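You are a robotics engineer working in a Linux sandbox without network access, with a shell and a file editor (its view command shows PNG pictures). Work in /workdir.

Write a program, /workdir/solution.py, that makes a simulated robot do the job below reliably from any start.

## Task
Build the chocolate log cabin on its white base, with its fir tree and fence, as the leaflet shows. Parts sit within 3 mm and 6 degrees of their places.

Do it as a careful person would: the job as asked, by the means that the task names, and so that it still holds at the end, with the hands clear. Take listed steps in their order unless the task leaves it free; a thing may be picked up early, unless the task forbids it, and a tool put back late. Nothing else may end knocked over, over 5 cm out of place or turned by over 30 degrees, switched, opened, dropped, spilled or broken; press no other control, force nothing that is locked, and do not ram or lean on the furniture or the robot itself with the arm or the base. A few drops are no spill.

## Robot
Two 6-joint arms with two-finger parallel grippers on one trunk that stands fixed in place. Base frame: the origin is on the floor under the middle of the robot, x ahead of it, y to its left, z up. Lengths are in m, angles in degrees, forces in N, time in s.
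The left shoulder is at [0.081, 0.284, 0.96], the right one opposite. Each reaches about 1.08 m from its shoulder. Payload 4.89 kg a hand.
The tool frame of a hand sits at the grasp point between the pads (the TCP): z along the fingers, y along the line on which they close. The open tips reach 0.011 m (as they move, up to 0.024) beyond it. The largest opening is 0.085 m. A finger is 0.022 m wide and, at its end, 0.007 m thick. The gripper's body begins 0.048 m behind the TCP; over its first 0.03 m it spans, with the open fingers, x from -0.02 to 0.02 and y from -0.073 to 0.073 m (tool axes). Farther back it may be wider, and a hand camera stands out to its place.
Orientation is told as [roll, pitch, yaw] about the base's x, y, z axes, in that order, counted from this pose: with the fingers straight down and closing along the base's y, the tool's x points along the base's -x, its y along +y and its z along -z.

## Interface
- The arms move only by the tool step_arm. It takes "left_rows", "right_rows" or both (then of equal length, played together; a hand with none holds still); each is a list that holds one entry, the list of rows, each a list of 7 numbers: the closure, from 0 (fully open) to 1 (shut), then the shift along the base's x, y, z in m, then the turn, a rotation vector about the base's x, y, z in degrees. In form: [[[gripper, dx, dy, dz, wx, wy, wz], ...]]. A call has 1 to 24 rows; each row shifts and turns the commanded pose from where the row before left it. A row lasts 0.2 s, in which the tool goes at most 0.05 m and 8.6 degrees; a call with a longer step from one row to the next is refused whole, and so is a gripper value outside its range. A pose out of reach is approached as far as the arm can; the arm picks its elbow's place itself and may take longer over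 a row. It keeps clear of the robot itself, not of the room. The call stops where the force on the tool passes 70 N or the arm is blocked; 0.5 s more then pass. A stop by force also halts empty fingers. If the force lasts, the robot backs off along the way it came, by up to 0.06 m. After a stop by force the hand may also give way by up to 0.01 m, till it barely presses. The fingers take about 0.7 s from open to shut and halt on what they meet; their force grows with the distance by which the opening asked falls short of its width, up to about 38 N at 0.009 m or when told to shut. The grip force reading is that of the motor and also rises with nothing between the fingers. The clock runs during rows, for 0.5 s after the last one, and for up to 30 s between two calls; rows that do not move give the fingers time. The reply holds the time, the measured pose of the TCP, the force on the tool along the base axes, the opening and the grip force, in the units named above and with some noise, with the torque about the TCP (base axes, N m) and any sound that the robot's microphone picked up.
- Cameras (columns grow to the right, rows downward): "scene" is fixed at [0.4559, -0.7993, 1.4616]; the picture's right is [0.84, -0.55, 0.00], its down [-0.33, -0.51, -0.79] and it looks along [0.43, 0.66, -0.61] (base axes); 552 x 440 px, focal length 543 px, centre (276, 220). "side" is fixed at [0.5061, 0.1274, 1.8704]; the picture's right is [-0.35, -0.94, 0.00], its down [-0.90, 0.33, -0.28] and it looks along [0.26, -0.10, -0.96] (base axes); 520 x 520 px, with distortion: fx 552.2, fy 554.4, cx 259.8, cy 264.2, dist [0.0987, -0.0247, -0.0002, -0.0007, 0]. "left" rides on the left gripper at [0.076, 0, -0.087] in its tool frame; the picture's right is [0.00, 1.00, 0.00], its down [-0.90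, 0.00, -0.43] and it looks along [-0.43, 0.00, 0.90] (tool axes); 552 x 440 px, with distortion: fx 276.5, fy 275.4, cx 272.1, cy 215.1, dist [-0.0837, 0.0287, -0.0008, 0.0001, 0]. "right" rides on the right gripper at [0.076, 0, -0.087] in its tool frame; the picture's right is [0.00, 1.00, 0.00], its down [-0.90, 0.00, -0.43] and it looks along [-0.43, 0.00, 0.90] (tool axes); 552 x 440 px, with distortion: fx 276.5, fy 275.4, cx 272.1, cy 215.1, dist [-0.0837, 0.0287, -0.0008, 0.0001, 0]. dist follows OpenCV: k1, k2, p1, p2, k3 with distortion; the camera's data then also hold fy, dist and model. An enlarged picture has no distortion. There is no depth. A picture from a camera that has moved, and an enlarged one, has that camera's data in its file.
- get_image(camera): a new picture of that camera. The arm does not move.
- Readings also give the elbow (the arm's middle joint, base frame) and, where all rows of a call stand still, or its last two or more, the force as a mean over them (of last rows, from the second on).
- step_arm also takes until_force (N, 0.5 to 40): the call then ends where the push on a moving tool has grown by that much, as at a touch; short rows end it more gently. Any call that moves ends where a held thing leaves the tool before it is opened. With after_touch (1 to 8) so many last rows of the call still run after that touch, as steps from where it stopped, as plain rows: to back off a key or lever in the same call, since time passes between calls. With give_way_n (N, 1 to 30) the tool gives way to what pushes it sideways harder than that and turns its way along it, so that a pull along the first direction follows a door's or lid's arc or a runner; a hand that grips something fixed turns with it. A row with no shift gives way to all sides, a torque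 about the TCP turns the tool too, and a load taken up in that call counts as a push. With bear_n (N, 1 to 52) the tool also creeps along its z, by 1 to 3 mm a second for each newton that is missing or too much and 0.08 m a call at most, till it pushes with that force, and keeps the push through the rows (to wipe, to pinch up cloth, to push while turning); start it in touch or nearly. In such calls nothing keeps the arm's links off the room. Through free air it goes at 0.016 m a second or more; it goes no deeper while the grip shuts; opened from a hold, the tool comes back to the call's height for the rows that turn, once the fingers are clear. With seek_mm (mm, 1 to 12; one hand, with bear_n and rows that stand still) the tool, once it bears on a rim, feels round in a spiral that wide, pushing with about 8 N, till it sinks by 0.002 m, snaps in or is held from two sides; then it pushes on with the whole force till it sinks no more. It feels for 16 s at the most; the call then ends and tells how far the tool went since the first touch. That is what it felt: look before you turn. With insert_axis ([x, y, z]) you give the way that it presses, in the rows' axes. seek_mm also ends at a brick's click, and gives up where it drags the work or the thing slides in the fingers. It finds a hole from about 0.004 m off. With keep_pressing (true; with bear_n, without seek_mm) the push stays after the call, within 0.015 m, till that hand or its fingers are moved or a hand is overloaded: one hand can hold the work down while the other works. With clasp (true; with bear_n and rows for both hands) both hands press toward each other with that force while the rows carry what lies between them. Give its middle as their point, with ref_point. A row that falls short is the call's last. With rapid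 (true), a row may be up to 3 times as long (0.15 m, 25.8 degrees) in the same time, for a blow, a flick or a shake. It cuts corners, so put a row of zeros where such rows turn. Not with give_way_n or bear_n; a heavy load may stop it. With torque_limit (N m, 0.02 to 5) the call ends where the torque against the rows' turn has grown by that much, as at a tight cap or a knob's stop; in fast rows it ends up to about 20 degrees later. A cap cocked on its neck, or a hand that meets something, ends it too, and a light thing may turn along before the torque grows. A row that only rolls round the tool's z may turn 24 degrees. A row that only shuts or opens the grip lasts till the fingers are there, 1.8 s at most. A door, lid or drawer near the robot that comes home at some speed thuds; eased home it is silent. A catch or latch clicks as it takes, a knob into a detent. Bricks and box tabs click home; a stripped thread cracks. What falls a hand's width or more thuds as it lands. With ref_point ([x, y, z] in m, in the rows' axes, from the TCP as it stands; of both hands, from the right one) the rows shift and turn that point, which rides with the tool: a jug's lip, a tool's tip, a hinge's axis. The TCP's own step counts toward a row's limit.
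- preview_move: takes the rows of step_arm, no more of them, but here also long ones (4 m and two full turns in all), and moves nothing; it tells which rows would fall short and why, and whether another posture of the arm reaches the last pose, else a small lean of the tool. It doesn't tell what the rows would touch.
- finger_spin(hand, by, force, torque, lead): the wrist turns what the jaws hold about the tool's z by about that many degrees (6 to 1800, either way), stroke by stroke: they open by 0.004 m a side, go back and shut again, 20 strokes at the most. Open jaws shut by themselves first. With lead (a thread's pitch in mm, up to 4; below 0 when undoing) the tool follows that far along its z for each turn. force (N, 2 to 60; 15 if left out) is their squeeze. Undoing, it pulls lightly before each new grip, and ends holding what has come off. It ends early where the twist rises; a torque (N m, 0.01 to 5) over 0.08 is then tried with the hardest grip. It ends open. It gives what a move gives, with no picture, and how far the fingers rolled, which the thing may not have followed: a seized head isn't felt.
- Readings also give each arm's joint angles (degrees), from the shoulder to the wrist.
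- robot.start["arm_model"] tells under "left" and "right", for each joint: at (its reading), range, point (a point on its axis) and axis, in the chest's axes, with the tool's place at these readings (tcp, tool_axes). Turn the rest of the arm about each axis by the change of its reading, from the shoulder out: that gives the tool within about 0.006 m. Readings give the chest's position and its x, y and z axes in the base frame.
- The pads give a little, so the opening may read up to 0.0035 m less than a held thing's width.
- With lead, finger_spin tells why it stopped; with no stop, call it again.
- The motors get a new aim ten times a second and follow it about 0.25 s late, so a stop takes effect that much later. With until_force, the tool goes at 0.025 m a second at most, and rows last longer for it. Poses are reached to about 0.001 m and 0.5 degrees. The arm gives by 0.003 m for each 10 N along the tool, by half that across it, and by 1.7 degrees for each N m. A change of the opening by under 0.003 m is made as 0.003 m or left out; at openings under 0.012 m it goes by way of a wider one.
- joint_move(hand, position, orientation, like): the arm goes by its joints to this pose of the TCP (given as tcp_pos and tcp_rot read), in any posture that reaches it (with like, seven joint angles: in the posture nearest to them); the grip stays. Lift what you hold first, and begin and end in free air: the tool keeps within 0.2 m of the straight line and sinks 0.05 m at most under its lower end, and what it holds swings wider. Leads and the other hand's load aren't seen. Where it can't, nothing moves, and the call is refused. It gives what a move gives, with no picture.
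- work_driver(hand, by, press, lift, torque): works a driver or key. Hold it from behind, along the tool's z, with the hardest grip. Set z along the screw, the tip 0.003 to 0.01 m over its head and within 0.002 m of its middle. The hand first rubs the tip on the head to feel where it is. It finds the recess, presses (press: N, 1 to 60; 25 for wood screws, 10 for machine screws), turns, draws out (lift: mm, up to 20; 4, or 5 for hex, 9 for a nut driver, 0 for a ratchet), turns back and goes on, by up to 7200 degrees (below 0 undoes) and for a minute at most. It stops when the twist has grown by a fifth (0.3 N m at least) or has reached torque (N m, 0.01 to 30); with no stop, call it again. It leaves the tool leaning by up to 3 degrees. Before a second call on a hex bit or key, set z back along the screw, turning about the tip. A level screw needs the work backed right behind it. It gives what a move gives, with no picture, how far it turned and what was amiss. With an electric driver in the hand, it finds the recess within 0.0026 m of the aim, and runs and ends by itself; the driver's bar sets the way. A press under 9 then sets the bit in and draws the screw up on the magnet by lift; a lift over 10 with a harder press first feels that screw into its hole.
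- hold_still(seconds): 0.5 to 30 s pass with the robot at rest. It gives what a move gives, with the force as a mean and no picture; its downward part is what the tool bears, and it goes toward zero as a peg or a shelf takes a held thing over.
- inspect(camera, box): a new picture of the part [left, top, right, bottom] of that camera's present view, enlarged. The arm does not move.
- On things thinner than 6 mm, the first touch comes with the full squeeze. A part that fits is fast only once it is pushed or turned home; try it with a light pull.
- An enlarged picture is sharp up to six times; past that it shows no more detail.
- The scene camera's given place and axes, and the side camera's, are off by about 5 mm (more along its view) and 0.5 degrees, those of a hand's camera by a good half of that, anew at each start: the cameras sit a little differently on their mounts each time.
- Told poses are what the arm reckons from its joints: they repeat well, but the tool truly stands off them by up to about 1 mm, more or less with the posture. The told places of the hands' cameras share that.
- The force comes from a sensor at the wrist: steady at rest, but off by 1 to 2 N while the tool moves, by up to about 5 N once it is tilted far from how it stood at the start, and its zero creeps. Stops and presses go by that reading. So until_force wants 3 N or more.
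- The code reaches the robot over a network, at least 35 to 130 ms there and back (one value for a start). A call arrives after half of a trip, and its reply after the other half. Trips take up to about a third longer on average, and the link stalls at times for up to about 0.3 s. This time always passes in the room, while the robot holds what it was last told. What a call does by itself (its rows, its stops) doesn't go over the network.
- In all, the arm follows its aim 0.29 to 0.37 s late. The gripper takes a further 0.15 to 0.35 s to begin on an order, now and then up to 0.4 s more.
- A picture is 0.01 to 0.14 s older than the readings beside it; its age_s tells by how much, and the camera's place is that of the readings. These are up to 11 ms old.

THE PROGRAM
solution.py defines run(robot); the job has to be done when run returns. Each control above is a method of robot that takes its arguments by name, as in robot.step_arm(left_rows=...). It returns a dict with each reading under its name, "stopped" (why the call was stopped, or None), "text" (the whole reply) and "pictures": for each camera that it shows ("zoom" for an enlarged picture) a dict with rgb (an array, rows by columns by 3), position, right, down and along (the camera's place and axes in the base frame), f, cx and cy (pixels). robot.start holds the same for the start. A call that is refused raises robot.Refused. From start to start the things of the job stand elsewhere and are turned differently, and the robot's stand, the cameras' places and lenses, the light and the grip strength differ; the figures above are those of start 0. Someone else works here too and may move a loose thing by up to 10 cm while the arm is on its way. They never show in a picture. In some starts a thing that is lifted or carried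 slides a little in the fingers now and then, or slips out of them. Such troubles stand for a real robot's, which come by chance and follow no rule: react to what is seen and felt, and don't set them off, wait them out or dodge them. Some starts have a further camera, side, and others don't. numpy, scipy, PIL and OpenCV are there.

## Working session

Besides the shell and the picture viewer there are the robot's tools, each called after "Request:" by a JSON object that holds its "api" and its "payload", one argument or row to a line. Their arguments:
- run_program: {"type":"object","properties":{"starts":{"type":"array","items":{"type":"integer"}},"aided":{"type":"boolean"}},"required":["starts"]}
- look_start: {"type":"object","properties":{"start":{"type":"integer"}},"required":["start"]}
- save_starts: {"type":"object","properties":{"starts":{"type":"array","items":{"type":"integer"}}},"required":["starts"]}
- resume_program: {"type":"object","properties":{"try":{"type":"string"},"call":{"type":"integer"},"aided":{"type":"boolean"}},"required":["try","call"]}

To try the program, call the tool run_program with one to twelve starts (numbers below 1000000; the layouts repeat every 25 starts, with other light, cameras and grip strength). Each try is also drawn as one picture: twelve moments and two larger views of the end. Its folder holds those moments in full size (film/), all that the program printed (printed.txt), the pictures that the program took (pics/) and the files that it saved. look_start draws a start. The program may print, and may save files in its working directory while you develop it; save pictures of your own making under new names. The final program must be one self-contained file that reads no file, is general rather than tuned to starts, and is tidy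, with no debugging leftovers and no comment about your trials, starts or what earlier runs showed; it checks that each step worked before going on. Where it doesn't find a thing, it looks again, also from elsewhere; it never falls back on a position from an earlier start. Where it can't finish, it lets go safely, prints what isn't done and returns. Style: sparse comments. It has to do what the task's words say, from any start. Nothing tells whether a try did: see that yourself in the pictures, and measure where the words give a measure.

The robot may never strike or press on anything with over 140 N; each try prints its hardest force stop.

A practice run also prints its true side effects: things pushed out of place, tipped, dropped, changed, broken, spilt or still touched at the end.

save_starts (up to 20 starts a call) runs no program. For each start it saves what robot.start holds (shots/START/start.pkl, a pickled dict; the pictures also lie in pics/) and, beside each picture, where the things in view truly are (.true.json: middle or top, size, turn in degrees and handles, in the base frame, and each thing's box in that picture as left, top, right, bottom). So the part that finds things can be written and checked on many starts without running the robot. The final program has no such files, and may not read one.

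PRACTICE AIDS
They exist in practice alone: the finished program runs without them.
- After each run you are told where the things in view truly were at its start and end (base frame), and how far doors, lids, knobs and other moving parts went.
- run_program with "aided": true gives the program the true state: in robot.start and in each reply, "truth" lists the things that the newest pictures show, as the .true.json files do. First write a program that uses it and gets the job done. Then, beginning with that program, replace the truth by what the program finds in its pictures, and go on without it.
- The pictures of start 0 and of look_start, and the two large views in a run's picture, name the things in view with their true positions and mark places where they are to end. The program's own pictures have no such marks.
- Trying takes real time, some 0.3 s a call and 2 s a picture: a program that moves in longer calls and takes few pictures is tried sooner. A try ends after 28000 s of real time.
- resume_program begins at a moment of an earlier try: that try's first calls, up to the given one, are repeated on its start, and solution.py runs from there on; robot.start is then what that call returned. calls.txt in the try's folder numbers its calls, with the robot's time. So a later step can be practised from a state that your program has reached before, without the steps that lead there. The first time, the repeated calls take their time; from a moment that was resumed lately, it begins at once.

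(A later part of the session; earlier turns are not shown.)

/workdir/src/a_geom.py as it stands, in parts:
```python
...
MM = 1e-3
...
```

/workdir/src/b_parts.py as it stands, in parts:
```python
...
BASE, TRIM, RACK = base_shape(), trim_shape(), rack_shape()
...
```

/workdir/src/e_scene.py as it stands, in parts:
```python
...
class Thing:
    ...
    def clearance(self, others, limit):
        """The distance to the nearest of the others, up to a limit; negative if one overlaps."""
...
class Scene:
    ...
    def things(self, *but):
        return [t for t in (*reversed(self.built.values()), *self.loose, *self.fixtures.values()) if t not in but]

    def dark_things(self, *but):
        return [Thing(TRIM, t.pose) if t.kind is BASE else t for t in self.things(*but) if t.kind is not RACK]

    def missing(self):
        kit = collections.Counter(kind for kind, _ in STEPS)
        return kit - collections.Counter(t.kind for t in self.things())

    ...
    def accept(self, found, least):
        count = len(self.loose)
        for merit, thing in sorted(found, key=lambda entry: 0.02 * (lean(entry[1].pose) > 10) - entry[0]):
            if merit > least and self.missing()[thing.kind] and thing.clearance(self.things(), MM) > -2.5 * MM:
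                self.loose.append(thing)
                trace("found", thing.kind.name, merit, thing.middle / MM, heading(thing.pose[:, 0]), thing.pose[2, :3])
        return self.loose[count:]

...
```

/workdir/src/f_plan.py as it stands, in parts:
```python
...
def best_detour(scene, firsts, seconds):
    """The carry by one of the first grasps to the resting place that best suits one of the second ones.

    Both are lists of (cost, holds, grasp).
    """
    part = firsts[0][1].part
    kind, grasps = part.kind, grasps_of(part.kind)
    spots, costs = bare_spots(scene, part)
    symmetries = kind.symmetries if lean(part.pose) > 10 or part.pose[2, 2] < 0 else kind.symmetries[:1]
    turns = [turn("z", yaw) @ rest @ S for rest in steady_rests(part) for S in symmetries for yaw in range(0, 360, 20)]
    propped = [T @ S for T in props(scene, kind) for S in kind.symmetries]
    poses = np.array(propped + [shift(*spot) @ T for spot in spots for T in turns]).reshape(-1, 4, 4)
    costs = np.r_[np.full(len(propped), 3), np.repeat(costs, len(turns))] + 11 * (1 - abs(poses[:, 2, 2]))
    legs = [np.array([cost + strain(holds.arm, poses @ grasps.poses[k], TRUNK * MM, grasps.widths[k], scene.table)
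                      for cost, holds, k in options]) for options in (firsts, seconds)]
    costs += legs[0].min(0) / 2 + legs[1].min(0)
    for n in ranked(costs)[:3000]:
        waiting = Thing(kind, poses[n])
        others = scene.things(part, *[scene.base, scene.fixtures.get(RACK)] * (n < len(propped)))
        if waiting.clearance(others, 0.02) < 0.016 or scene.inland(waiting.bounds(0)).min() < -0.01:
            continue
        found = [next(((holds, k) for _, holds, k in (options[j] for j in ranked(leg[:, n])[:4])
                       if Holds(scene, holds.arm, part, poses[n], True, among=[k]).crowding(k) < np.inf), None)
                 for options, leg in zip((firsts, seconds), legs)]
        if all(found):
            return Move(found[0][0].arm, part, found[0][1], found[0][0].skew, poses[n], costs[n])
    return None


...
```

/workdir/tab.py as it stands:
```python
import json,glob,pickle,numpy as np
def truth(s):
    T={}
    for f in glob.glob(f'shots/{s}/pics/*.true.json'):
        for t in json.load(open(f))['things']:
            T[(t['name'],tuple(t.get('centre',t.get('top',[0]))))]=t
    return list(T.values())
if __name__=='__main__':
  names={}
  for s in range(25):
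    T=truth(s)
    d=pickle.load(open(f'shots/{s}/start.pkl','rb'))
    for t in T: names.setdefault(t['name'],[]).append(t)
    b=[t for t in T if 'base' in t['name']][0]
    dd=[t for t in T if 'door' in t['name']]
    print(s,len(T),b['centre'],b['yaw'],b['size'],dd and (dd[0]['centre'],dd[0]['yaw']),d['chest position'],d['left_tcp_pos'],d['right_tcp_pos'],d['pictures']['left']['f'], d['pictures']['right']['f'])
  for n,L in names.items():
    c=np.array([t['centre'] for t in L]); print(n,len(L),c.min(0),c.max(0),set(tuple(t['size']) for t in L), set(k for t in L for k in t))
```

```bash
cd /workdir && cat dev/ed.py dev/hooks.py dev/util.py t13.py t17.py tr.sh sh.py build.sh; ls runs | tail -30
```

```text
import glob
def sub(a,b):
    fs=[f for f in glob.glob('/workdir/src/*.py') if a in open(f).read()]
    assert len(fs)==1 and open(fs[0]).read().count(a)==1,(fs,a)
    s=open(fs[0]).read(); open(fs[0],'w').write(s.replace(a,b))
def between(a,z,b):
    "replace from a up to (not including) z"
    fs=[f for f in glob.glob('/workdir/src/*.py') if a in open(f).read()]
    assert len(fs)==1 and open(fs[0]).read().count(a)==1,(fs,a)
    s=open(fs[0]).read(); i=s.index(a); j=s.index(z,i+1) if z else len(s); open(fs[0],'w').write(s[:i]+b+s[j:])


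import pickle, time, traceback
np.set_printoptions(precision=2,suppress=True,linewidth=200)
_LOG=[]; _PICS=[]; _ST={'n':0,'clock':0,'b':None}
def trace(*a):
    _LOG.append(f"[{_ST['n']} {_ST['clock']:.0f}s p{len(_PICS)-1}] "+' '.join(str(np.round(x,2)) if isinstance(x,(float,np.floating,np.ndarray)) else str(x) for x in a))
class _Spy:
    def __init__(s,r): s.r=r; s.start=r.start; s.Refused=r.Refused
    def __getattr__(s,name):
        def call(**k):
            _ST['n']+=1; rep=getattr(s.r,name)(**k); _ST['clock']=rep.get('clock',_ST['clock'])
            if rep.get('stopped') and not 'until_force' in k: trace('STOPPED',rep['stopped'])
            for line in rep['text'].split('\n'):
                if 'sound' in line or 'thud' in line or 'short' in line: trace('TEXT',line[:200])
            if name=='inspect': _ST['pic']=rep['pictures']['zoom']; _ST['truth']=rep.get('truth')
            return rep
        return call
_picture=Arm.picture
def _name(k): return getattr(k,'name',None) or {BASE:'base',RACK:'rack',LEAFLET:'leaflet'}[k]
def _pic(self,points):
    v=_picture(self,points); S=_ST['b'].scene
    _PICS.append(dict(_ST['pic'],rgb=cv2.imencode('.jpg',v.rgb,[1,97,cv2.IMWRITE_JPEG_SAMPLING_FACTOR,0x111111])[1],n=_ST['n'],cam=self.name,tool=self.pose,opening=self.opening,mount=self.mount,truth=_ST['truth'],table=S.table,
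        load=self.load and (self.load.kind.name,self.load.pose),things=[(_name(t.kind),t.pose,t in S.built.values()) for t in S.things()]))
    return v
Arm.picture=_pic
_init=Builder.__init__
def _i(self,robot): _ST['b']=self; _init(self,robot)
Builder.__init__=_i
_run=run
def run(robot):
    t=time.time()
    try: _run(_Spy(robot))
    except Exception: trace(traceback.format_exc()); print(traceback.format_exc()[-600:])
    trace('END real',round(time.time()-t),'cpu',round(time.process_time()))
    open('trace.txt','w').write('\n'.join(_LOG)+'\n'); pickle.dump(_PICS,open('pics.pkl','wb'))
import pickle,sys,glob
sys.path.insert(0,'/workdir')
for _f in sorted(glob.glob('/workdir/src/*.py')): exec(compile(open(_f).read(),_f,'exec'))
from mont import mont
exec(open("/workdir/dev/trace.py").read())
np.set_printoptions(precision=2,suppress=True,linewidth=200)
def overlay(view,things,k=1,others=()):
    im=cv2.resize(view.rgb[...,::-1].copy(),None,fx=k,fy=k,interpolation=cv2.INTER_CUBIC)
    for shape,T in things:
        e=Edges(view,shape,T,1e-3,others)
        if not e.count: continue
        t=e.match(T,.25e-3)[1]
        for p,w in zip(e.pixels,t):
            cv2.circle(im,tuple((((p+.5)*k-.5)*8).round().astype(int)),8,(0,255,0) if w>.25 else (255,0,255),-1,cv2.LINE_AA,3)
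    return im
def ortho(view,T,xr,yr,res=8,grid=5,gain=1):
    "plane z=0 of T; x right, y up; mm"
    xs=np.arange(xr[0],xr[1],1/res); ys=np.arange(yr[1],yr[0],-1/res)
    X,Y=np.meshgrid(xs,ys); P=apply(T,np.stack([X,Y,0*X],-1)*MM); uv=view.project(P).astype(np.float32)
    im=cv2.remap(view.rgb[...,::-1].copy(),uv[...,0],uv[...,1],cv2.INTER_CUBIC)
    im=(255*(im/255.)**(1/gain)).astype(np.uint8)
    if grid:
        for x in range(int(np.ceil(xr[0]/grid))*grid,int(xr[1]),grid):
            for y in range(int(np.ceil(yr[0]/grid))*grid,int(yr[1]),grid):
                cv2.drawMarker(im,(round((x-xr[0])*res),round((yr[1]-y)*res)),(255,255,0),cv2.MARKER_CROSS,7 if x%(2*grid)==0 and y%(2*grid)==0 else 2)
            if x%(2*grid)==0: cv2.putText(im,str(x),(round((x-xr[0])*res)-10,12),0,.4,(255,0,0))
        for y in range(int(np.ceil(yr[0]/grid/2))*grid*2,int(yr[1]),2*grid): cv2.putText(im,str(y),(0,round((yr[1]-y)*res)+4),0,.4,(255,0,0))
    return im
from scipy.spatial import cKDTree
def parfit(build,par,views,poses,fixed=(),reaches=(3,3,2,2,1.2,1.2,.8,.6,.6,.6),slack=(20,20,20,20,20,20),psig=2.,shared=False,verbose=True):
    par=dict(par); names=[k for k in par if k not in fixed]; poses=list(poses); g0=list(poses); p0=dict(par)
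    prior=np.diag(1/(np.array(slack)*np.repeat([MM,DEG],3))**2)
    for reach in reaches:
        S=build(**par); D=[]
        for k in names:
            S2=build(**{**par,k:par[k]+.01}); d,i=cKDTree(S2.points).query(S.points)
            D.append(np.where(d[:,None]<5e-5,(S2.points[i]-S.points)/.01,0))
        D=np.array(D); tree=cKDTree(S.points); n=len(names); N=n+6*(1 if shared else len(views))
        H=np.zeros((N,N)); b=np.zeros(N); H[:n,:n]=np.eye(n)/psig**2; b[:n]=[-(par[k]-p0[k])/psig**2 for k in names]; sc=[]
        for vi,(v,T) in enumerate(zip(views,poses)):
            o=n+(0 if shared else 6*vi)
            if not shared or vi==0: H[o:o+6,o:o+6]+=prior; b[o:o+6]-=prior@twist(inv(g0[vi])@T)
            e=Edges(v,S,T,reach*MM)
            if not e.count: continue
            miss,tr,sg=e.match(T,reach*MM*.4); Jp=e.jacobian(T); idx=tree.query(e.points)[1]
            J=np.zeros((e.count,N)); J[:,o:o+6]=Jp; J[:,:n]=(D[:,idx]*Jp[None,:,:3]).sum(2).T
            W=J.T*(tr/sg**2); H+=W@J; b+=W@miss; sc.append(tr.mean())
        x=np.linalg.solve(H,b)
        for i,k in enumerate(names): par[k]+=x[i]
        for vi in range(len(views)):
            o=n+(0 if shared else 6*vi); poses[vi]=poses[vi]@motion(x[o:o+6])
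    sd=np.sqrt(np.diag(np.linalg.inv(H)))
    if verbose: print(', '.join(f'{k}={par[k]:.2f}({sd[i]:.2f})' for i,k in enumerate(names)),'score',np.round(sc,2))
    return par,poses
def octagon(w=18,f=7.46,h=None,cut=None):
    h=h or w
    return mirrored([(f/2,h/2),(w/2,h/2-(w-f)/2),(w/2,-h/2+(w-f)/2),(f/2,-h/2)])
def logsolids(L,c,nw,nd,w=18,f=7.46,ch=0):
    a=w/2; k=f/2; z=a-nd
    y=a-(z-k) if z>k else a
    core=mirrored([(y,z),(a,min(k,z)),(a,-min(k,z)),(y,-z)])
    o=octagon(w,f)
    return [bar(core,span(0,L)),bar(o,(-L/2,-c-nw/2)),bar(o,(-c+nw/2,c-nw/2)),bar(o,(c+nw/2,L/2))]
def placed(solids,T):
    return [apply(T,np.array(s)*MM)/MM for s in solids]
SIX=np.repeat([MM,DEG],3)
def base0():
    s=[box(span(0,260),span(0,180),(0,8)),box(span(0,232),span(0,152),(1,24))]
    for x in (-77,13): s+=placed(logsolids(102.4,32,20.8,5),shift(x*MM,16*MM,30*MM)@turn('z',90))
    return Shape(s,rim(span(-32,31.6),span(-31,9.6),24)+rim(span(76,31.6),span(34,9.6),24)+rim(span(42,11.6),span(-52,9.6),24)+rim(span(90,11.6),span(-52,9.6),24))
def handeye(views,fits,B,verbose=True):
    obs=[]
    for v,f in zip(views,fits):
        C=np.linalg.inv(f.info)+np.diag((np.array([.3,.3,.3,.05,.05,.05])*SIX)**2)
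        obs.append((v.told,inv(v.pose)@f.pose,np.linalg.cholesky(np.linalg.inv(C)).T))
    def res(x,raw=False):
        X=motion(x[:6]*SIX); Bx=B@motion(x[6:]*SIX)
        if raw: return np.array([twist(inv(Bx)@t@X@o)/SIX for t,o,W in obs])
        return np.concatenate([W@twist(inv(Bx)@t@X@o) for t,o,W in obs]+[x[:6]/[3,3,3,.4,.4,.4],x[6:]/[30,30,1,.05,.05,10]])
    r=least_squares(res,np.zeros(12)); x=r.x
    if verbose: print('mount',x[:6],'base',x[6:],'sd',np.sqrt(np.diag(np.linalg.inv(r.jac.T@r.jac)))); print(res(x,True))
    return motion(x[:6]*SIX),B@motion(x[6:]*SIX)
def toolof(p,h):
    q,R=p['left' if h=='left' else 'right_pose']; return frame(R,q)
def other(h): return 'left' if h=='right' else 'right'
KINDS={k.name:k for k,_ in leaflet_steps()}; KINDS.update(base=BASE,rack=RACK,leaflet=LEAFLET)
def loadrun(d):
    out=[]
    for p in pickle.load(open(glob.glob(f'/workdir/runs/{d}/pics.pkl')[0],'rb')):
        p['rgb']=cv2.imdecode(p['rgb'],1); v=View(p,p['mount'],[(gripper_shape(round(p['opening']))[1],p['tool'])]); v.p=p; out.append(v)
    return out
def scene_at(v):
    S=Scene(); S.table=v.p['table']
    for n,T,b in v.p['things']:
        if n not in KINDS: continue
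        t=Thing(KINDS[n],T)
        if isinstance(t.kind,Kind):
            if b: B=[T for n,T,b in v.p['things'] if n=='base'][0]; S.built[min(range(18),key=lambda i:gap(B@STEPS[i][1],T)[0]+(STEPS[i][0] is not t.kind))]=t
            else: S.loose.append(t)
        else: S.fixtures[t.kind]=t
    return S
def bgr(v): return v.rgb[...,::-1].copy()
from t9 import *
import time
ARMS=[Kinematics([.06,.42,.96],-1),Kinematics([.06,-.42,.96],1)]
for a,n in zip(ARMS,'LR'): a.name=n; a.load=None
def scene_of(s):
    S=Scene()
    for k,T in true_parts(s):
        if k=='base': S.fixtures[BASE]=Thing(BASE,T)
        elif k=='door':
            R=raised(T,-.006); S.fixtures[RACK]=Thing(RACK,R); S.loose+=[Thing(kk,R@P) for kk,P in IN_RACK.items()]
        else: S.loose.append(Thing({kk.name:kk for kk,_ in leaflet_steps()}[k],T))
    return S
def desc(m):
    g=grasps_of(m.part.kind); G=g.poses[m.grasp]
    return f"{m.arm.name}{m.cost:.0f}/t{lean(m.goal@G):.0f}/x{g.spots[m.grasp][0]*1000:.0f}"+(f"/s{m.skew}" if m.skew else '')+(f"/e{m.early*1000:.0f}" if m.early else "")
if __name__=='__main__':
  for s in map(int,sys.argv[1:]):
    S=scene_of(s); S.note_ground(); t=time.time(); out=[can_finish(S,ARMS),round(time.time()-t)]
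    for kind,P in leaflet_steps():
        parts=[p for p in S.loose if p.kind is kind]
        for _ in range(4):
            m=plan(S,ARMS,parts,S.base.pose@P,11*(1+_))
            if m and kind.miss(m.goal,S.base.pose@P)[0]>.001: out.append(f'[{kind.name[:5]} {desc(m)} ->{m.goal[0,3]:.2f},{m.goal[1,3]:.2f}]'); m.part.pose=m.goal; continue
            break
        if not m or m.cost>14 or _: out.append(kind.name[:5]+':'+(desc(m) if m else 'FAIL'))
        S.loose.remove(m.part if m else parts[0]); S.built[len(S.built)]=Thing(kind,S.base.pose@P)
    print(s,*out,round(time.time()-t),'s',flush=True)
from t13 import *
def upto(s,kind):
    S=scene_of(s); S.note_ground()
    for k,P in leaflet_steps():
        parts=[p for p in S.loose if p.kind is k]
        if k is kind: return S,parts[0],S.base.pose@P
        S.loose.remove(parts[0]); S.built[len(S.built)]=Thing(k,S.base.pose@P)
if __name__=='__main__':
  kind=KINDS[sys.argv[1]]; g=grasps_of(kind); print(len(g.costs),g.costs.min())
  for s in map(int,sys.argv[2:]):
    S,part,place=upto(s,kind)
    for arm in ARMS:
        take=Holds(S,arm,part,part.pose,True)
        for Sy in kind.symmetries:
            h=Holds(S,arm,part,place@Sy,False); c=h.costs+g.costs; out=[]
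            for way in np.unique(g.ways[c<np.inf]):
                for n,k in enumerate(h.sifted(np.where(g.ways==way,c,np.inf))):
                    if h.crowding(k)<np.inf:
                        T=inv(S.base.pose)@h.tools(k); sp=apply(inv(S.base.pose)@place@Sy,g.spots[k])/MM
                        out.append(f"p{np.degrees(np.arcsin(-T[0,2]-T[1,2])):.0f}cam{T[0,0]+T[1,0]:+.0f}({sp[0]:.0f},{sp[1]:.0f},{sp[2]:.0f})#{n} g{g.costs[k]:.0f} c{h.crowding(k):.0f} t{take.costs[k]+(take.crowding(k) if take.costs[k]<np.inf else 0):.0f}"); break
            print(s,arm.name,' | '.join(out))
#!/bin/bash
# tr.sh RUN from to  (call numbers)
awk -v a=$2 -v b=$3 '{n=substr($1,2)+0} /^\[[0-9]+ [0-9]+s/ {on=(n>=a&&n<=b)} on' runs/$1/trace.txt | sed -E 's/  +/ /g; s/\[ /[/g; s/ \]/]/g' | cut -c1-150
from dev.util import *
# sh.py RUN i j k ... : pictures with the believed things drawn in
ims=[]
for a in sys.argv[1:]:
    if '_' in a: V=loadrun(a); continue
    raw=a.endswith('r'); dk=a.endswith('d'); v=V[int(a.rstrip('rd'))]; S=scene_at(v); th=[t for t in S.things() if t.kind is not LEAFLET]
    if v.p['load']: th.append(Thing(KINDS[v.p['load'][0]],v.p['tool']@v.p['load'][1]))
    im=bgr(v) if not dk else cv2.cvtColor((v.darkness*v.free()*255).astype(np.uint8),8)
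    if not raw and not dk:
        for t in th:
            e=Edges(v,*t,1e-3,[o for o in th if o is not t])
            if e.count:
                for p,w in zip(e.pixels,e.match(t.pose,.25e-3)[1]): cv2.circle(im,tuple((p*8).round().astype(int)),8,(0,255,0) if w>.25 else (255,0,255),-1,cv2.LINE_AA,3)
    cv2.putText(im,a,(4,20),0,.7,(0,255,255),2); ims.append(cv2.resize(im,(552,440)))
mont(ims,'tmp/a.png',min(3,len(ims)),1)
#!/bin/bash
# build.sh [dev files...]
cd /workdir; cat src/*.py "$@" > solution.py
003_start0
004_start7
005_start7
006_start7
007_start0
007_start1
007_start11
007_start18
007_start2
007_start20
007_start23
007_start3
007_start4
007_start5
007_start8
007_start9
008_start4
009_start4
010_start4
011_start1
011_start2
011_start5
011_start7
```

```bash
cd /workdir && python - <<'E'
from dev.ed import *
sub("""        others = scene.things(part, *[scene.base, scene.fixtures.get(RACK)] * (n < len(propped)))
""","""        others = scene.things(part, scene.base, scene.fixtures.get(RACK)) if n < len(propped) else scene.things(part)
""")
E
export OMP_NUM_THREADS=1; (timeout 570 python t13.py 0 2 4 6 8 10 12 14 16 18 20 22 24 > tmp/o1.txt 2>&1 & timeout 570 python t13.py 9 17 3 5 7 11 13 15 19 21 23 1 > tmp/o2.txt 2>&1; wait); cat tmp/o1.txt tmp/o2.txt | cut -c1-420
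```

```text
0 True 4 [short L18/t0/x-3 ->0.72,0.08] short:R11/t9/x3 [long  R23/t45/x12 ->0.72,0.08] long :R10/t0/x4 [gable L14/t0/x-0 ->0.72,0.08] gable:R7/t9/x1 door:R24/t9/x-0 31 s
2 True 2 [short L26/t45/x-12/s-11 ->0.72,0.43] short:L10/t0/x-3 long :R15/t27/x-2 [long  L23/t27/x-8/s-11 ->0.72,0.43] long :L10/t9/x-4 door:R19/t18/x-0 upper:R16/t0/x-11 35 s
4 True 2 long :L14/t27/x-2 long :L18/t36/x5 door:R19/t18/x-0 upper:R14/t9/x-12 15 s
6 True 2 long :L15/t27/x-8 [long  R27/t45/x25 ->0.67,0.08] long :R10/t0/x4 door:R19/t18/x-0 upper:R16/t0/x11 31 s
8 True 2 long :R18/t36/x5 [gable L23/t36/x2/s-22 ->0.70,0.15] gable:R6/t0/x-0 door:R19/t18/x-0 upper:R16/t0/x11 32 s
10 True 2 [long  R22/t18/x5/s-11 ->0.72,0.15] long :R10/t0/x4 [gable L23/t45/x-1/s22 ->0.75,0.38] gable:L7/t9/x1 door:R19/t18/x-0 upper:R14/t9/x-12 22 s
12 True 2 [gable L23/t45/x1/s-22 ->0.72,0.33] gable:L6/t0/x-0 door:R19/t18/x-0 upper:R14/t9/x-12 16 s
14 True 2 long :L15/t27/x-8 [long  L23/t27/x-7/s11 ->0.75,0.28] long :L10/t0/x-4 [gable L22/t36/x-2/s22 ->0.75,0.35] gable:L6/t0/x-0 door:R19/t18/x-0 upper:R14/t9/x12 22 s
16 True 2 long :R18/t36/x-5 door:R19/t18/x-0 upper:R16/t0/x11 36 s
18 True 3 [long  L37/t45/x0/s-55 ->0.77,0.13] long :R11/t9/x-4 [gable R22/t36/x8/s-11 ->0.77,0.13] gable:R7/t0/x-0 door:R19/t18/x-0 upper:R16/t0/x11 36 s
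20 True 2 long :L15/t27/x2 door:R19/t18/x-0 upper:R19/t9/x-0/e8 36 s
22 True 2 long :R14/t27/x-2 [long  L30/t45/x0/s33 ->0.72,0.08] long :R10/t0/x-4 door:R19/t18/x-0 15 s
24 True 2 long :L14/t27/x2 door:R19/t18/x-0 upper:R14/t9/x12 13 s
9 False 2 short:R16/t27/x-6 [short L18/t0/x3 ->0.75,0.20] short:R10/t9/x3 door:FAIL upper:R14/t9/x-12 15 s
17 True 3 short:L19/t36/x9 [long  L24/t36/x9/s-11 ->0.72,0.05] long :R10/t0/x4 gable:L15/t45/x-0 door:R19/t18/x-0 lower:FAIL upper:R42/t9/x0 31 s
3 True 2 long :L19/t36/x5 [long  L26/t45/x0/s11 ->0.70,0.20] long :R11/t9/x-4 door:R19/t18/x-0 upper:R15/t9/x12 18 s
5 True 2 [gable L19/t36/x-2/s11 ->0.72,0.38] gable:L7/t9/x-1 door:R19/t18/x-0 upper:R16/t0/x11 34 s
7 True 2 long :L16/t27/x-13 door:R19/t18/x-0 upper:R14/t9/x12 12 s
11 True 2 long :L17/t36/x5 door:R20/t18/x-0 14 s
13 True 2 long :L14/t27/x-2 door:R20/t18/x-0 12 s
15 True 3 [short L23/t36/x0/s11 ->0.72,0.05] short:R10/t0/x3 [short L27/t27/x-2/s-33 ->0.72,0.05] short:R10/t0/x-3 door:R19/t18/x-0 upper:R17/t9/x-12 32 s
19 True 2 [gable L19/t36/x2/s11 ->0.72,0.28] gable:L6/t0/x-0 door:R19/t18/x-0 16 s
21 True 2 [short L24/t36/x-4/s-11 ->0.75,0.10] short:R10/t0/x-3 [gable L19/t36/x2/s11 ->0.75,0.10] gable:R6/t0/x-0 door:R19/t18/x-0 upper:R14/t9/x-12 24 s
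23 True 3 [long  L18/t9/x-4 ->0.72,0.03] long :R10/t0/x-4 [gable L28/t54/x-2/s33 ->0.72,0.03] gable:R6/t0/x-0 door:R19/t18/x-0 upper:R16/t9/x-12 29 s
1 True 3 door:R19/t18/x-0 upper:R21/t27/x-1/e8 23 s
```

```bash
cd /workdir && cat t16.py t20.py t9.py dev/trace.py; export OMP_NUM_THREADS=1; (timeout 500 python t20.py 0 1 2 3 4 5 > tmp/o1.txt 2>&1 & timeout 500 python t20.py 8 9 11 18 20 23 > tmp/o2.txt 2>&1; wait); cat tmp/o1.txt tmp/o2.txt | cut -c1-250 | tail -40
```

```text
from t9 import *
import time,dev.util as U
U.trace=lambda *a:0
for d in sys.argv[1:]:
    V=loadrun(d); M={v.p['cam']:v.p['mount'] for v in V}
    i=next(i for i,v in enumerate(V) if len(v.p['things'])>3)
    S=scene_at(V[i]); S.loose=[]; W=[v for v in V[:i] if not v.p['things']][-10:]
    for v in W: v.pose=v.told@M[v.p['cam']]
    J=[]; j=S.judge
    def judge(*a,**k):
        r=j(*a,**k); J.append((*r,S.dbg)); return r
    S.judge=judge
    t=time.time(); S.find_parts(W); print(d,round(time.time()-t,1),len(J),{k.name:n for k,n in S.missing().items()})
    for p in S.loose:
        me=[x for x in J if x[1] is p][0]; riv=sorted([x for x in J if x[1] is not p and x[1].clearance([p],MM)<-2*MM and (x[1].kind is not p.kind or p.kind.miss(x[1].pose,p.pose)[1]>5)],key=lambda x:-x[0])[:2]
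        print('  ',p.kind.name,np.round(me[2],2),[(x[1].kind.name,np.round(x[2],2)) for x in riv])
    print('   free',sorted([(round(x[0],2),x[1].kind.name) for x in J if x[1].clearance(S.loose,MM)>-2*MM])[-3:])
from t9 import *
import time,dev.util as U
U.trace=lambda *a:0
for s in map(int,sys.argv[1:]):
    V=load(s); S=Scene(); t=time.time()
    for k in BASE,LEAFLET,RACK: S.find_fixture(k,V)
    S.find_parts(V); bad=[]
    for k,T in true_parts(s):
        if k=='base': bad.append(np.round(np.array(gap(T,S.base.pose))*[1000,1],1)); continue
        m=min([KINDS[k].miss(p.pose,T) for p in S.loose if p.kind.name==k] or [(9,9)])
        if m[0]>.008 or m[1]>4: bad.append((k,round(m[0]*1000),round(m[1])))
    print(s,len(S.fixtures),{k.name:n for k,n in S.missing().items()},bad,round(time.time()-t),flush=True)
from dev.util import *
def load(s):
    L=pickle.load(open(f'runs/007_start{s}/log.pkl','rb'))
    return [View(p,blockers=[(gripper_shape(85)[1],p['tool'])]) for p in L]
def mosaic(V,res=.003):
    X,Y=np.meshgrid(np.arange(1.35,.5,-res),np.arange(.85,-.9,-res),indexing='ij')
    P=np.stack([X,Y,0*X+.74],-1); out=np.zeros(X.shape+(3,),np.uint8); best=np.full(X.shape,9.)
    for v in V:
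        uv=v.project(P).astype(np.float32)
        m=cv2.dilate(v.silhouette(*v.blockers[0]),np.ones((21,21)))
        ok=cv2.remap(1-m,uv[...,0],uv[...,1],cv2.INTER_NEAREST)>0
        d=np.linalg.norm(P[...,:2]-v.eye[:2],axis=-1); ok&=d<best
        out[ok]=cv2.remap(v.rgb[...,::-1].copy(),uv[...,0],uv[...,1],cv2.INTER_LINEAR)[ok]; best[ok]=d[ok]
    return out
if __name__=='__main__':
    mont([mosaic(load(s)) for s in (0,1,2,3,4,5,8,9,11,18,20,23)],'tmp/mos.png',3,1)
from tab import truth
NAMES={'long chocolate log':('long log',8.9),'short chocolate log':('short log',8.9),'chocolate gable':('gable',8.9),'chocolate roof':('roof',0),'chocolate chimney':('chimney',13),'chocolate door piece':('door',6),'showpiece base':('base',0)}
def true_parts(s):
    out=[]
    for t in truth(s):
        k,z=NAMES[t['name']]; out.append((k,shift(*t['centre'][:2],TABLE+z*MM)@turn('z',t['yaw'])))
    return out
def trace(*a):
    print(*[np.round(x,2) if isinstance(x,(float,np.floating,np.ndarray)) else x for x in a])
0 3 {'door': 1, 'lower tree half': 1, 'upper tree half': 1, 'fence': 1} [array([1.8, 0.1]), ('door', 9000, 9)] 31
1 3 {'door': 1, 'lower tree half': 1, 'upper tree half': 1, 'fence': 1} [array([2.8, 0.1]), ('chimney', 1, 5), ('door', 9000, 9)] 16
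2 3 {'door': 1, 'lower tree half': 1, 'upper tree half': 1, 'fence': 1} [array([1.2, 0.6]), ('door', 9000, 9)] 17
3 3 {'lower tree half': 1, 'upper tree half': 1, 'fence': 1} [array([1.4, 0. ]), ('door', 573, 71)] 25
4 3 {'door': 1, 'lower tree half': 1, 'upper tree half': 1, 'fence': 1} [array([2.1, 0. ]), ('door', 9000, 9)] 18
5 3 {'door': 1, 'upper tree half': 1, 'fence': 1} [array([4.4, 0.4]), ('gable', 5, 6), ('door', 9000, 9)] 23
8 3 {'gable': 1, 'door': 1, 'lower tree half': 1, 'upper tree half': 1, 'fence': 1} [array([6.6, 0.1]), ('gable', 145, 78), ('door', 9000, 9)] 26
9 3 {'door': 1, 'upper tree half': 1, 'fence': 1} [array([4.4, 0.3]), ('door', 9000, 9)] 21
11 3 {'door': 1, 'lower tree half': 1, 'upper tree half': 1, 'fence': 1} [array([5.1, 0.4]), ('door', 9000, 9)] 26
18 3 {'short log': 1, 'door': 1, 'lower tree half': 1, 'upper tree half': 1, 'fence': 1} [array([4.4, 0.2]), ('short log', 310, 51), ('gable', 271, 26), ('door', 9000, 9)] 24
20 3 {'door': 1, 'lower tree half': 1, 'upper tree half': 1, 'fence': 1} [array([4. , 0.4]), ('door', 9000, 9)] 22
23 3 {'door': 1, 'lower tree half': 1, 'upper tree half': 1, 'fence': 1} [array([2.6, 0.3]), ('door', 9000, 9)] 28
```

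```bash
cd /workdir && export OMP_NUM_THREADS=1; (timeout 500 python t16.py 011_start1 011_start2 > tmp/o1.txt 2>&1 & timeout 500 python t16.py 011_start5 011_start7 > tmp/o2.txt 2>&1; wait); cat tmp/o1.txt tmp/o2.txt | sed 's/array//g; s/np.float64//g' | cut -c1-150 | head -44; diff <(sed -n '/^def contrast/,/^# ---/p' runs/011_start5/solution.py) <(sed -n '/^def contrast/,$p' src/c_vision.py)
```

```text
011_start1 13.2 249 {'door': 1, 'lower tree half': 1, 'upper tree half': 1, 'fence': 1}
   chimney [0.61 0.9 ] [('chimney', ([0.24, 0.81])), ('door', ([0.18, 0.59]))]
   long log [0.49 0.98] [('short log', ([0.45, 0.63])), ('gable', ([0.34, 0.61]))]
   roof [0.58 0.83] [('roof', ([0.55, 0.83])), ('lower tree half', ([0.27, 0.24]))]
   short log [0.45 0.94] [('long log', ([0.32, 0.76])), ('gable', ([0.2 , 0.77]))]
   long log [0.43 0.97] [('short log', ([0.4 , 0.81])), ('gable', ([0.33, 0.78]))]
   gable [0.47 0.92] [('short log', ([0.29, 0.43])), ('long log', ([0.23, 0.28]))]
   long log [0.44 0.94] [('short log', ([0.37, 0.59])), ('roof', ([0.12, 0.34]))]
   gable [0.46 0.92] [('short log', ([0.28, 0.43])), ('long log', ([0.22, 0.3 ]))]
   long log [0.42 0.95] [('short log', ([0.38, 0.65])), ('gable', ([0.18, 0.36]))]
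   short log [0.4  0.95] [('gable', ([0.3, 0.9])), ('long log', ([0.3 , 0.76]))]
   short log [0.46 0.89] [('gable', ([0.35, 0.86])), ('long log', ([0.3 , 0.71]))]
   short log [0.44 0.9 ] [('long log', ([0.3 , 0.72])), ('gable', ([0.23, 0.75]))]
   long log [0.44 0.87] [('short log', ([0.4 , 0.54])), ('roof', ([0.12, 0.34]))]
   long log [0.39 0.89] [('short log', ([0.34, 0.56])), ('chimney', ([0.16, 0.25]))]
   free [((0.62), 'fence'), ((0.63), 'lower tree half'), ((0.67), 'door')]
011_start2 29.2 603 {'door': 1, 'lower tree half': 1, 'upper tree half': 1, 'fence': 1}
   chimney [0.72 0.87] [('chimney', ([0.23, 0.75])), ('door', ([0.18, 0.46]))]
   long log [0.58 0.94] [('short log', ([0.53, 0.83])), ('gable', ([0.42, 0.76]))]
   short log [0.55 0.94] [('gable', ([0.43, 0.94])), ('long log', ([0.37, 0.75]))]
   gable [0.54 0.93] [('short log', ([0.27, 0.44])), ('long log', ([0.22, 0.27]))]
   roof [0.62 0.83] [('roof', ([0.6 , 0.83])), ('long log', ([0.27, 0.28]))]
   long log [0.48 0.96] [('short log', ([0.41, 0.63])), ('door', ([0.31, 0.54]))]
   gable [0.5  0.93] [('short log', ([0.3, 0.4])), ('long log', ([0.22, 0.25]))]
   long log [0.49 0.94] [('short log', ([0.45, 0.69])), ('gable', ([0.27, 0.5 ]))]
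   short log [0.47 0.94] [('gable', ([0.35, 0.84])), ('long log', ([0.36, 0.77]))]
   long log [0.49 0.9 ] [('short log', ([0.44, 0.68])), ('fence', ([0.19, 0.3 ]))]
   long log [0.48 0.91] [('short log', ([0.42, 0.57])), ('chimney', ([0.16, 0.26]))]
   long log [0.44 0.89] [('short log', ([0.4 , 0.59])), ('fence', ([0.19, 0.38]))]
   short log [0.42 0.86] [('long log', ([0.32, 0.68])), ('gable', ([0.26, 0.68]))]
   short log [0.37 0.87] [('gable', ([0.22, 0.71])), ('long log', ([0.24, 0.69]))]
   free [((0.65), 'lower tree half'), ((0.66), 'fence'), ((0.7), 'door')]
011_start5 16.6 358 {'door': 1, 'lower tree half': 1, 'upper tree half': 1, 'fence': 1}
   chimney [0.62 0.9 ] [('door', ([0.22, 0.56])), ('door', ([0.21, 0.42]))]
   short log [0.52 0.95] [('gable', ([0.39, 0.95])), ('long log', ([0.35, 0.77]))]
   long log [0.46 0.96] [('short log', ([0.42, 0.61])), ('gable', ([0.29, 0.54]))]
   short log [0.44 0.95] [('long log', ([0.34, 0.79])), ('gable', ([0.23, 0.77]))]
   short log [0.44 0.92] [('gable', ([0.33, 0.87])), ('long log', ([0.31, 0.38]))]
   long log [0.38 0.94] [('short log', ([0.34, 0.47])), ('chimney', ([0.24, 0.55]))]
   gable [0.45 0.87] [('short log', ([0.27, 0.48])), ('long log', ([0.23, 0.28]))]
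   short log [0.39 0.92] [('gable', ([0.22, 0.8 ])), ('long log', ([0.27, 0.74]))]
   long log [0.4 0.9] [('short log', ([0.38, 0.71])), ('gable', ([0.18, 0.56]))]
   gable [0.44 0.85] [('short log', ([0.22, 0.6 ])), ('long log', ([0.16, 0.45]))]
   roof [0.47 0.81] [('roof', ([0.46, 0.81])), ('long log', ([0.25, 0.24]))]
2c2
<     """How much darker the view is inside the shape's outline than around it, above all at the darkest stretch."""
---
>     """How dark the view is inside the shape's outline, and how much of that darkness goes on outside it."""
3a4
>     inner = np.r_[view.gloom[(inside > 0) & view.free()], 0]
5,7c6,8
<     inner, outer = view.darkness[(inside > 0) & view.free()], view.darkness[(abs(away - 4) < 2) & around]
<     worst = cv2.blur(view.darkness * (abs(away - 9) < 2) * around, (round(16 * MM * scale),) * 2).max()
<     return inner.sum() / (len(inner) + 1) - outer.sum() / (len(outer) + 1) - worst
---
>     alike = np.clip(2.5 * view.gloom / max(np.median(inner), 1.5) - 0.7, 0, 1) * around
>     worst = cv2.blur(alike * (abs(away - 8) < 2), (round(16 * MM * scale),) * 2).max()
>     return np.clip(inner, 0, 1).mean(), np.r_[alike[(abs(away - 4) < 2) & around], 0].mean() + worst
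10d10
< # ---------------------------------------------------------------- the arms
```

```bash
cd /workdir && python - <<'E'
from dev.ed import *
sub("""self.missing()[thing.kind] and thing.clearance(self.things(), MM) > -2.5 * MM""","""self.missing()[thing.kind] and thing.clearance(self.dark_things(), MM) > -2.5 * MM""")
E
export OMP_NUM_THREADS=1; (timeout 500 python t20.py 0 1 2 3 4 5 > tmp/o1.txt 2>&1 & timeout 500 python t20.py 8 9 11 18 20 23 > tmp/o2.txt 2>&1; wait); cat tmp/o1.txt tmp/o2.txt | cut -c1-250 | tail -40
```

```text
0 3 {} [array([1.8, 0.1])] 15
1 3 {} [array([2.8, 0.1]), ('chimney', 1, 5)] 9
2 3 {} [array([1.2, 0.6])] 11
3 3 {} [array([1.4, 0. ])] 13
4 3 {} [array([2.1, 0. ])] 12
5 3 {} [array([4.4, 0.4]), ('gable', 5, 6)] 15
8 3 {'gable': 1} [array([6.6, 0.1]), ('gable', 145, 78)] 13
9 3 {} [array([4.4, 0.3])] 12
11 3 {} [array([5.1, 0.4])] 13
18 3 {'short log': 1} [array([4.4, 0.2]), ('short log', 310, 51), ('gable', 271, 26)] 15
20 3 {} [array([4. , 0.4])] 13
23 3 {} [array([2.6, 0.3])] 14
```

```bash
cd /workdir && ./build.sh dev/hooks.py && python -c "import solution"
```

```text
(no output)
```

Request:
{"api": "run_program", "payload": {
  "starts": [8,18,9,17],
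  "aided": true
}}

```text
start 8: the program ran to its end; ended at 747 s after 529 calls; force stops 0; side effects: none; picture: runs/012_start8/film.png
truly, at the start (base frame, m): showpiece base middle [0.871, -0.094, 0.76], turned -95.0 degrees; long chocolate log middle [0.654, 0.143, 0.749], turned -90.0 degrees; long chocolate log middle [0.667, -0.013, 0.749], turned -61.0 degrees; short chocolate log middle [0.645, 0.279, 0.749], turned -121.0 degrees; short chocolate log middle [0.716, 0.291, 0.749], turned -96.0 degrees; long chocolate log middle [0.859, 0.426, 0.749], turned 107.0 degrees; long chocolate log middle [0.837, 0.139, 0.749], turned -84.0 degrees; short chocolate log middle [0.768, 0.249, 0.749], turned -75.0 degrees; short chocolate log middle [0.977, 0.139, 0.749], turned 34.0 degrees; long chocolate log middle [0.89, 0.132, 0.749], turned -92.0 degrees; long chocolate log middle [0.734, 0.072, 0.749], turned 88.0 degrees; chocolate gable middle [0.901, 0.247, 0.763], turned 2.0 degrees; chocolate gable middle [1.029, 0.324, 0.763], turned 80.0 degrees; chocolate roof middle [0.7, -0.337, 0.772], turned -82.0 degrees; chocolate chimney middle [0.701, -0.484, 0.753], turned -7.0 degrees; chocolate door piece middle [0.885, -0.285, 0.773], turned -113.0 degrees
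truly, at the end (base frame, m): showpiece base middle [0.871, -0.094, 0.76], turned -95.0 degrees; long chocolate log middle [0.921, -0.067, 0.779], turned -95.0 degrees; long chocolate log middle [0.857, -0.06, 0.779], turned -95.0 degrees; short chocolate log middle [0.893, -0.019, 0.788], turned 175.0 degrees; short chocolate log middle [0.886, -0.108, 0.788], turned 175.0 degrees; long chocolate log middle [0.858, -0.06, 0.815], turned 85.0 degrees; long chocolate log middle [0.922, -0.066, 0.797], turned -95.0 degrees; short chocolate log middle [0.894, -0.018, 0.806], turned -5.0 degrees; short chocolate log middle [0.886, -0.108, 0.806], turned -5.0 degrees; long chocolate log middle [0.921, -0.066, 0.815], turned -95.0 degrees; long chocolate log middle [0.859, -0.06, 0.797], turned 85.0 degrees; chocolate gable middle [0.894, -0.018, 0.838], turned -5.0 degrees; chocolate gable middle [0.886, -0.108, 0.838], turned -5.0 degrees; chocolate roof middle [0.89, -0.063, 0.857], turned -95.0 degrees; chocolate chimney middle [0.887, -0.099, 0.891], turned 85.0 degrees; chocolate door piece middle [0.843, -0.059, 0.786], turned -95.0 degrees

start 18: the program ran to its end; ended at 843 s after 537 calls; force stops 0; side effects: none; picture: runs/012_start18/film.png
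truly, at the start (base frame, m): showpiece base middle [0.858, -0.1, 0.76], turned -90.0 degrees; long chocolate log middle [0.701, 0.245, 0.749], turned 72.0 degrees; long chocolate log middle [0.766, 0.14, 0.749], turned -91.0 degrees; short chocolate log middle [0.707, -0.012, 0.749], turned 137.0 degrees; short chocolate log middle [0.801, 0.282, 0.749], turned -94.0 degrees; long chocolate log middle [0.827, 0.145, 0.749], turned -87.0 degrees; long chocolate log middle [0.993, 0.142, 0.749], turned -14.0 degrees; short chocolate log middle [0.806, 0.423, 0.749], turned 15.0 degrees; short chocolate log middle [0.877, 0.295, 0.749], turned -82.0 degrees; long chocolate log middle [0.879, 0.111, 0.749], turned -75.0 degrees; long chocolate log middle [1.091, 0.25, 0.749], turned 71.0 degrees; chocolate gable middle [0.966, 0.296, 0.763], turned 51.0 degrees; chocolate gable middle [0.994, 0.027, 0.763], turned -107.0 degrees; chocolate roof middle [0.766, -0.396, 0.772], turned 154.0 degrees; chocolate chimney middle [0.83, -0.641, 0.753], turned 173.0 degrees; chocolate door piece middle [0.943, -0.31, 0.773], turned -112.0 degrees
truly, at the end (base frame, m): showpiece base middle [0.858, -0.1, 0.76], turned -90.0 degrees; long chocolate log middle [0.906, -0.068, 0.779], turned 90.0 degrees; long chocolate log middle [0.842, -0.068, 0.779], turned -90.0 degrees; short chocolate log middle [0.874, -0.023, 0.788], turned 180.0 degrees; short chocolate log middle [0.874, -0.023, 0.806], turned 179.0 degrees; long chocolate log middle [0.906, -0.069, 0.797], turned -90.0 degrees; long chocolate log middle [0.842, -0.068, 0.815], turned -89.0 degrees; short chocolate log middle [0.874, -0.114, 0.788], turned 0.0 degrees; short chocolate log middle [0.874, -0.113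, 0.806], turned -1.0 degrees; long chocolate log middle [0.842, -0.068, 0.797], turned -90.0 degrees; long chocolate log middle [0.905, -0.069, 0.815], turned 90.0 degrees; chocolate gable middle [0.873, -0.023, 0.838], turned 0.0 degrees; chocolate gable middle [0.874, -0.113, 0.838], turned -180.0 degrees; chocolate roof middle [0.874, -0.068, 0.857], turned -89.0 degrees; chocolate chimney middle [0.875, -0.104, 0.892], turned -90.0 degrees; chocolate door piece middle [0.827, -0.068, 0.786], turned -89.0 degrees

start 9: the program ran to its end; ended at 589 s after 397 calls; force stops 0; side effects: none; picture: runs/012_start9/film.png
truly, at the start (base frame, m): showpiece base middle [0.845, -0.007, 0.76], turned 135.0 degrees; long chocolate log middle [0.66, 0.068, 0.749], turned 94.0 degrees; long chocolate log middle [0.759, 0.241, 0.749], turned -88.0 degrees; short chocolate log middle [1.028, 0.458, 0.749], turned -127.0 degrees; short chocolate log middle [0.857, 0.401, 0.749], turned -108.0 degrees; long chocolate log middle [0.683, 0.374, 0.749], turned -91.0 degrees; long chocolate log middle [0.829, 0.253, 0.749], turned -99.0 degrees; short chocolate log middle [0.749, 0.435, 0.749], turned -85.0 degrees; short chocolate log middle [0.642, 0.402, 0.749], turned 93.0 degrees; long chocolate log middle [0.908, 0.267, 0.749], turned -112.0 degrees; long chocolate log middle [1.04, 0.225, 0.749], turned 178.0 degrees; chocolate gable middle [0.656, 0.222, 0.763], turned -109.0 degrees; chocolate gable middle [1.052, 0.347, 0.763], turned 2.0 degrees; chocolate roof middle [0.705, -0.252, 0.772], turned -96.0 degrees; chocolate chimney middle [0.725, -0.353, 0.753], turned -79.0 degrees; chocolate door piece middle [0.848, -0.224, 0.773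], turned -81.0 degrees
truly, at the end (base frame, m): showpiece base middle [0.845, -0.007, 0.76], turned 135.0 degrees; long chocolate log middle [0.834, -0.064, 0.779], turned -45.0 degrees; long chocolate log middle [0.879, -0.018, 0.779], turned 135.0 degrees; short chocolate log middle [0.823, -0.01, 0.806], turned -135.0 degrees; short chocolate log middle [0.887, -0.073, 0.806], turned -135.0 degrees; long chocolate log middle [0.833, -0.064, 0.797], turned 135.0 degrees; long chocolate log middle [0.879, -0.019, 0.797], turned 135.0 degrees; short chocolate log middle [0.825, -0.009, 0.788], turned 45.0 degrees; short chocolate log middle [0.888, -0.073, 0.788], turned 45.0 degrees; long chocolate log middle [0.878, -0.018, 0.815], turned 135.0 degrees; long chocolate log middle [0.833, -0.063, 0.815], turned 135.0 degrees; chocolate gable middle [0.888, -0.073, 0.838], turned -135.0 degrees; chocolate gable middle [0.824, -0.01, 0.838], turned 45.0 degrees; chocolate roof middle [0.705, -0.252, 0.772], turned -96.0 degrees; chocolate chimney middle [0.725, -0.353, 0.753], turned -79.0 degrees; chocolate door piece middle [0.813, -0.229, 0.773], turned -83.0 degrees
Not finished: no arm can bring the door to its place. Not in place: 1 x door, 1 x roof, 1 x chimney, 1 x lower tree half, 1 x upper tree half, 1 x fence.

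start 17: the program ran to its end; ended at 213 s after 149 calls; force stops 0; side effects: none; picture: runs/012_start17/film.png
truly, at the start (base frame, m): showpiece base middle [0.788, -0.176, 0.76], turned -22.0 degrees; long chocolate log middle [0.739, -0.006, 0.749], turned 171.0 degrees; long chocolate log middle [0.642, 0.195, 0.749], turned 85.0 degrees; short chocolate log middle [0.743, 0.124, 0.749], turned 118.0 degrees; short chocolate log middle [0.713, 0.277, 0.749], turned -119.0 degrees; long chocolate log middle [0.827, 0.131, 0.749], turned -84.0 degrees; long chocolate log middle [0.921, -0.007, 0.749], turned 176.0 degrees; short chocolate log middle [0.8, 0.264, 0.749], turned -87.0 degrees; short chocolate log middle [0.945, 0.299, 0.749], turned -105.0 degrees; long chocolate log middle [0.889, 0.144, 0.749], turned -107.0 degrees; long chocolate log middle [1.017, 0.169, 0.749], turned -127.0 degrees; chocolate gable middle [1.035, 0.291, 0.763], turned 33.0 degrees; chocolate gable middle [0.759, 0.407, 0.763], turned 83.0 degrees; chocolate roof middle [0.786, -0.434, 0.772], turned -101.0 degrees; chocolate chimney middle [0.814, -0.644, 0.753], turned -27.0 degrees; chocolate door piece middle [0.933, -0.386, 0.773], turned -91.0 degrees
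truly, at the end (base frame, m): showpiece base middle [0.788, -0.176, 0.76], turned -22.0 degrees; long chocolate log middle [0.739, -0.006, 0.749], turned 171.0 degrees; long chocolate log middle [0.642, 0.195, 0.749], turned 85.0 degrees; short chocolate log middle [0.743, 0.124, 0.749], turned 118.0 degrees; short chocolate log middle [0.713, 0.277, 0.749], turned -119.0 degrees; long chocolate log middle [0.827, 0.131, 0.749], turned -84.0 degrees; long chocolate log middle [0.921, -0.007, 0.749], turned 176.0 degrees; short chocolate log middle [0.8, 0.264, 0.749], turned -87.0 degrees; short chocolate log middle [0.945, 0.299, 0.749], turned -105.0 degrees; long chocolate log middle [0.889, 0.144, 0.749], turned -107.0 degrees; long chocolate log middle [1.017, 0.169, 0.749], turned -127.0 degrees; chocolate gable middle [1.035, 0.291, 0.763], turned 33.0 degrees; chocolate gable middle [0.759, 0.407, 0.763], turned 83.0 degrees; chocolate roof middle [0.786, -0.434, 0.772], turned -101.0 degrees; chocolate chimney middle [0.814, -0.644, 0.753], turned -27.0 degrees; chocolate door piece middle [0.933, -0.386, 0.773], turned -91.0 degrees
Not finished: the base was not found. Not in place: 6 x long log, 4 x short log, 2 x gable, 1 x door, 1 x roof, 1 x chimney, 1 x lower tree half, 1 x upper tree half, 1 x fence.
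```

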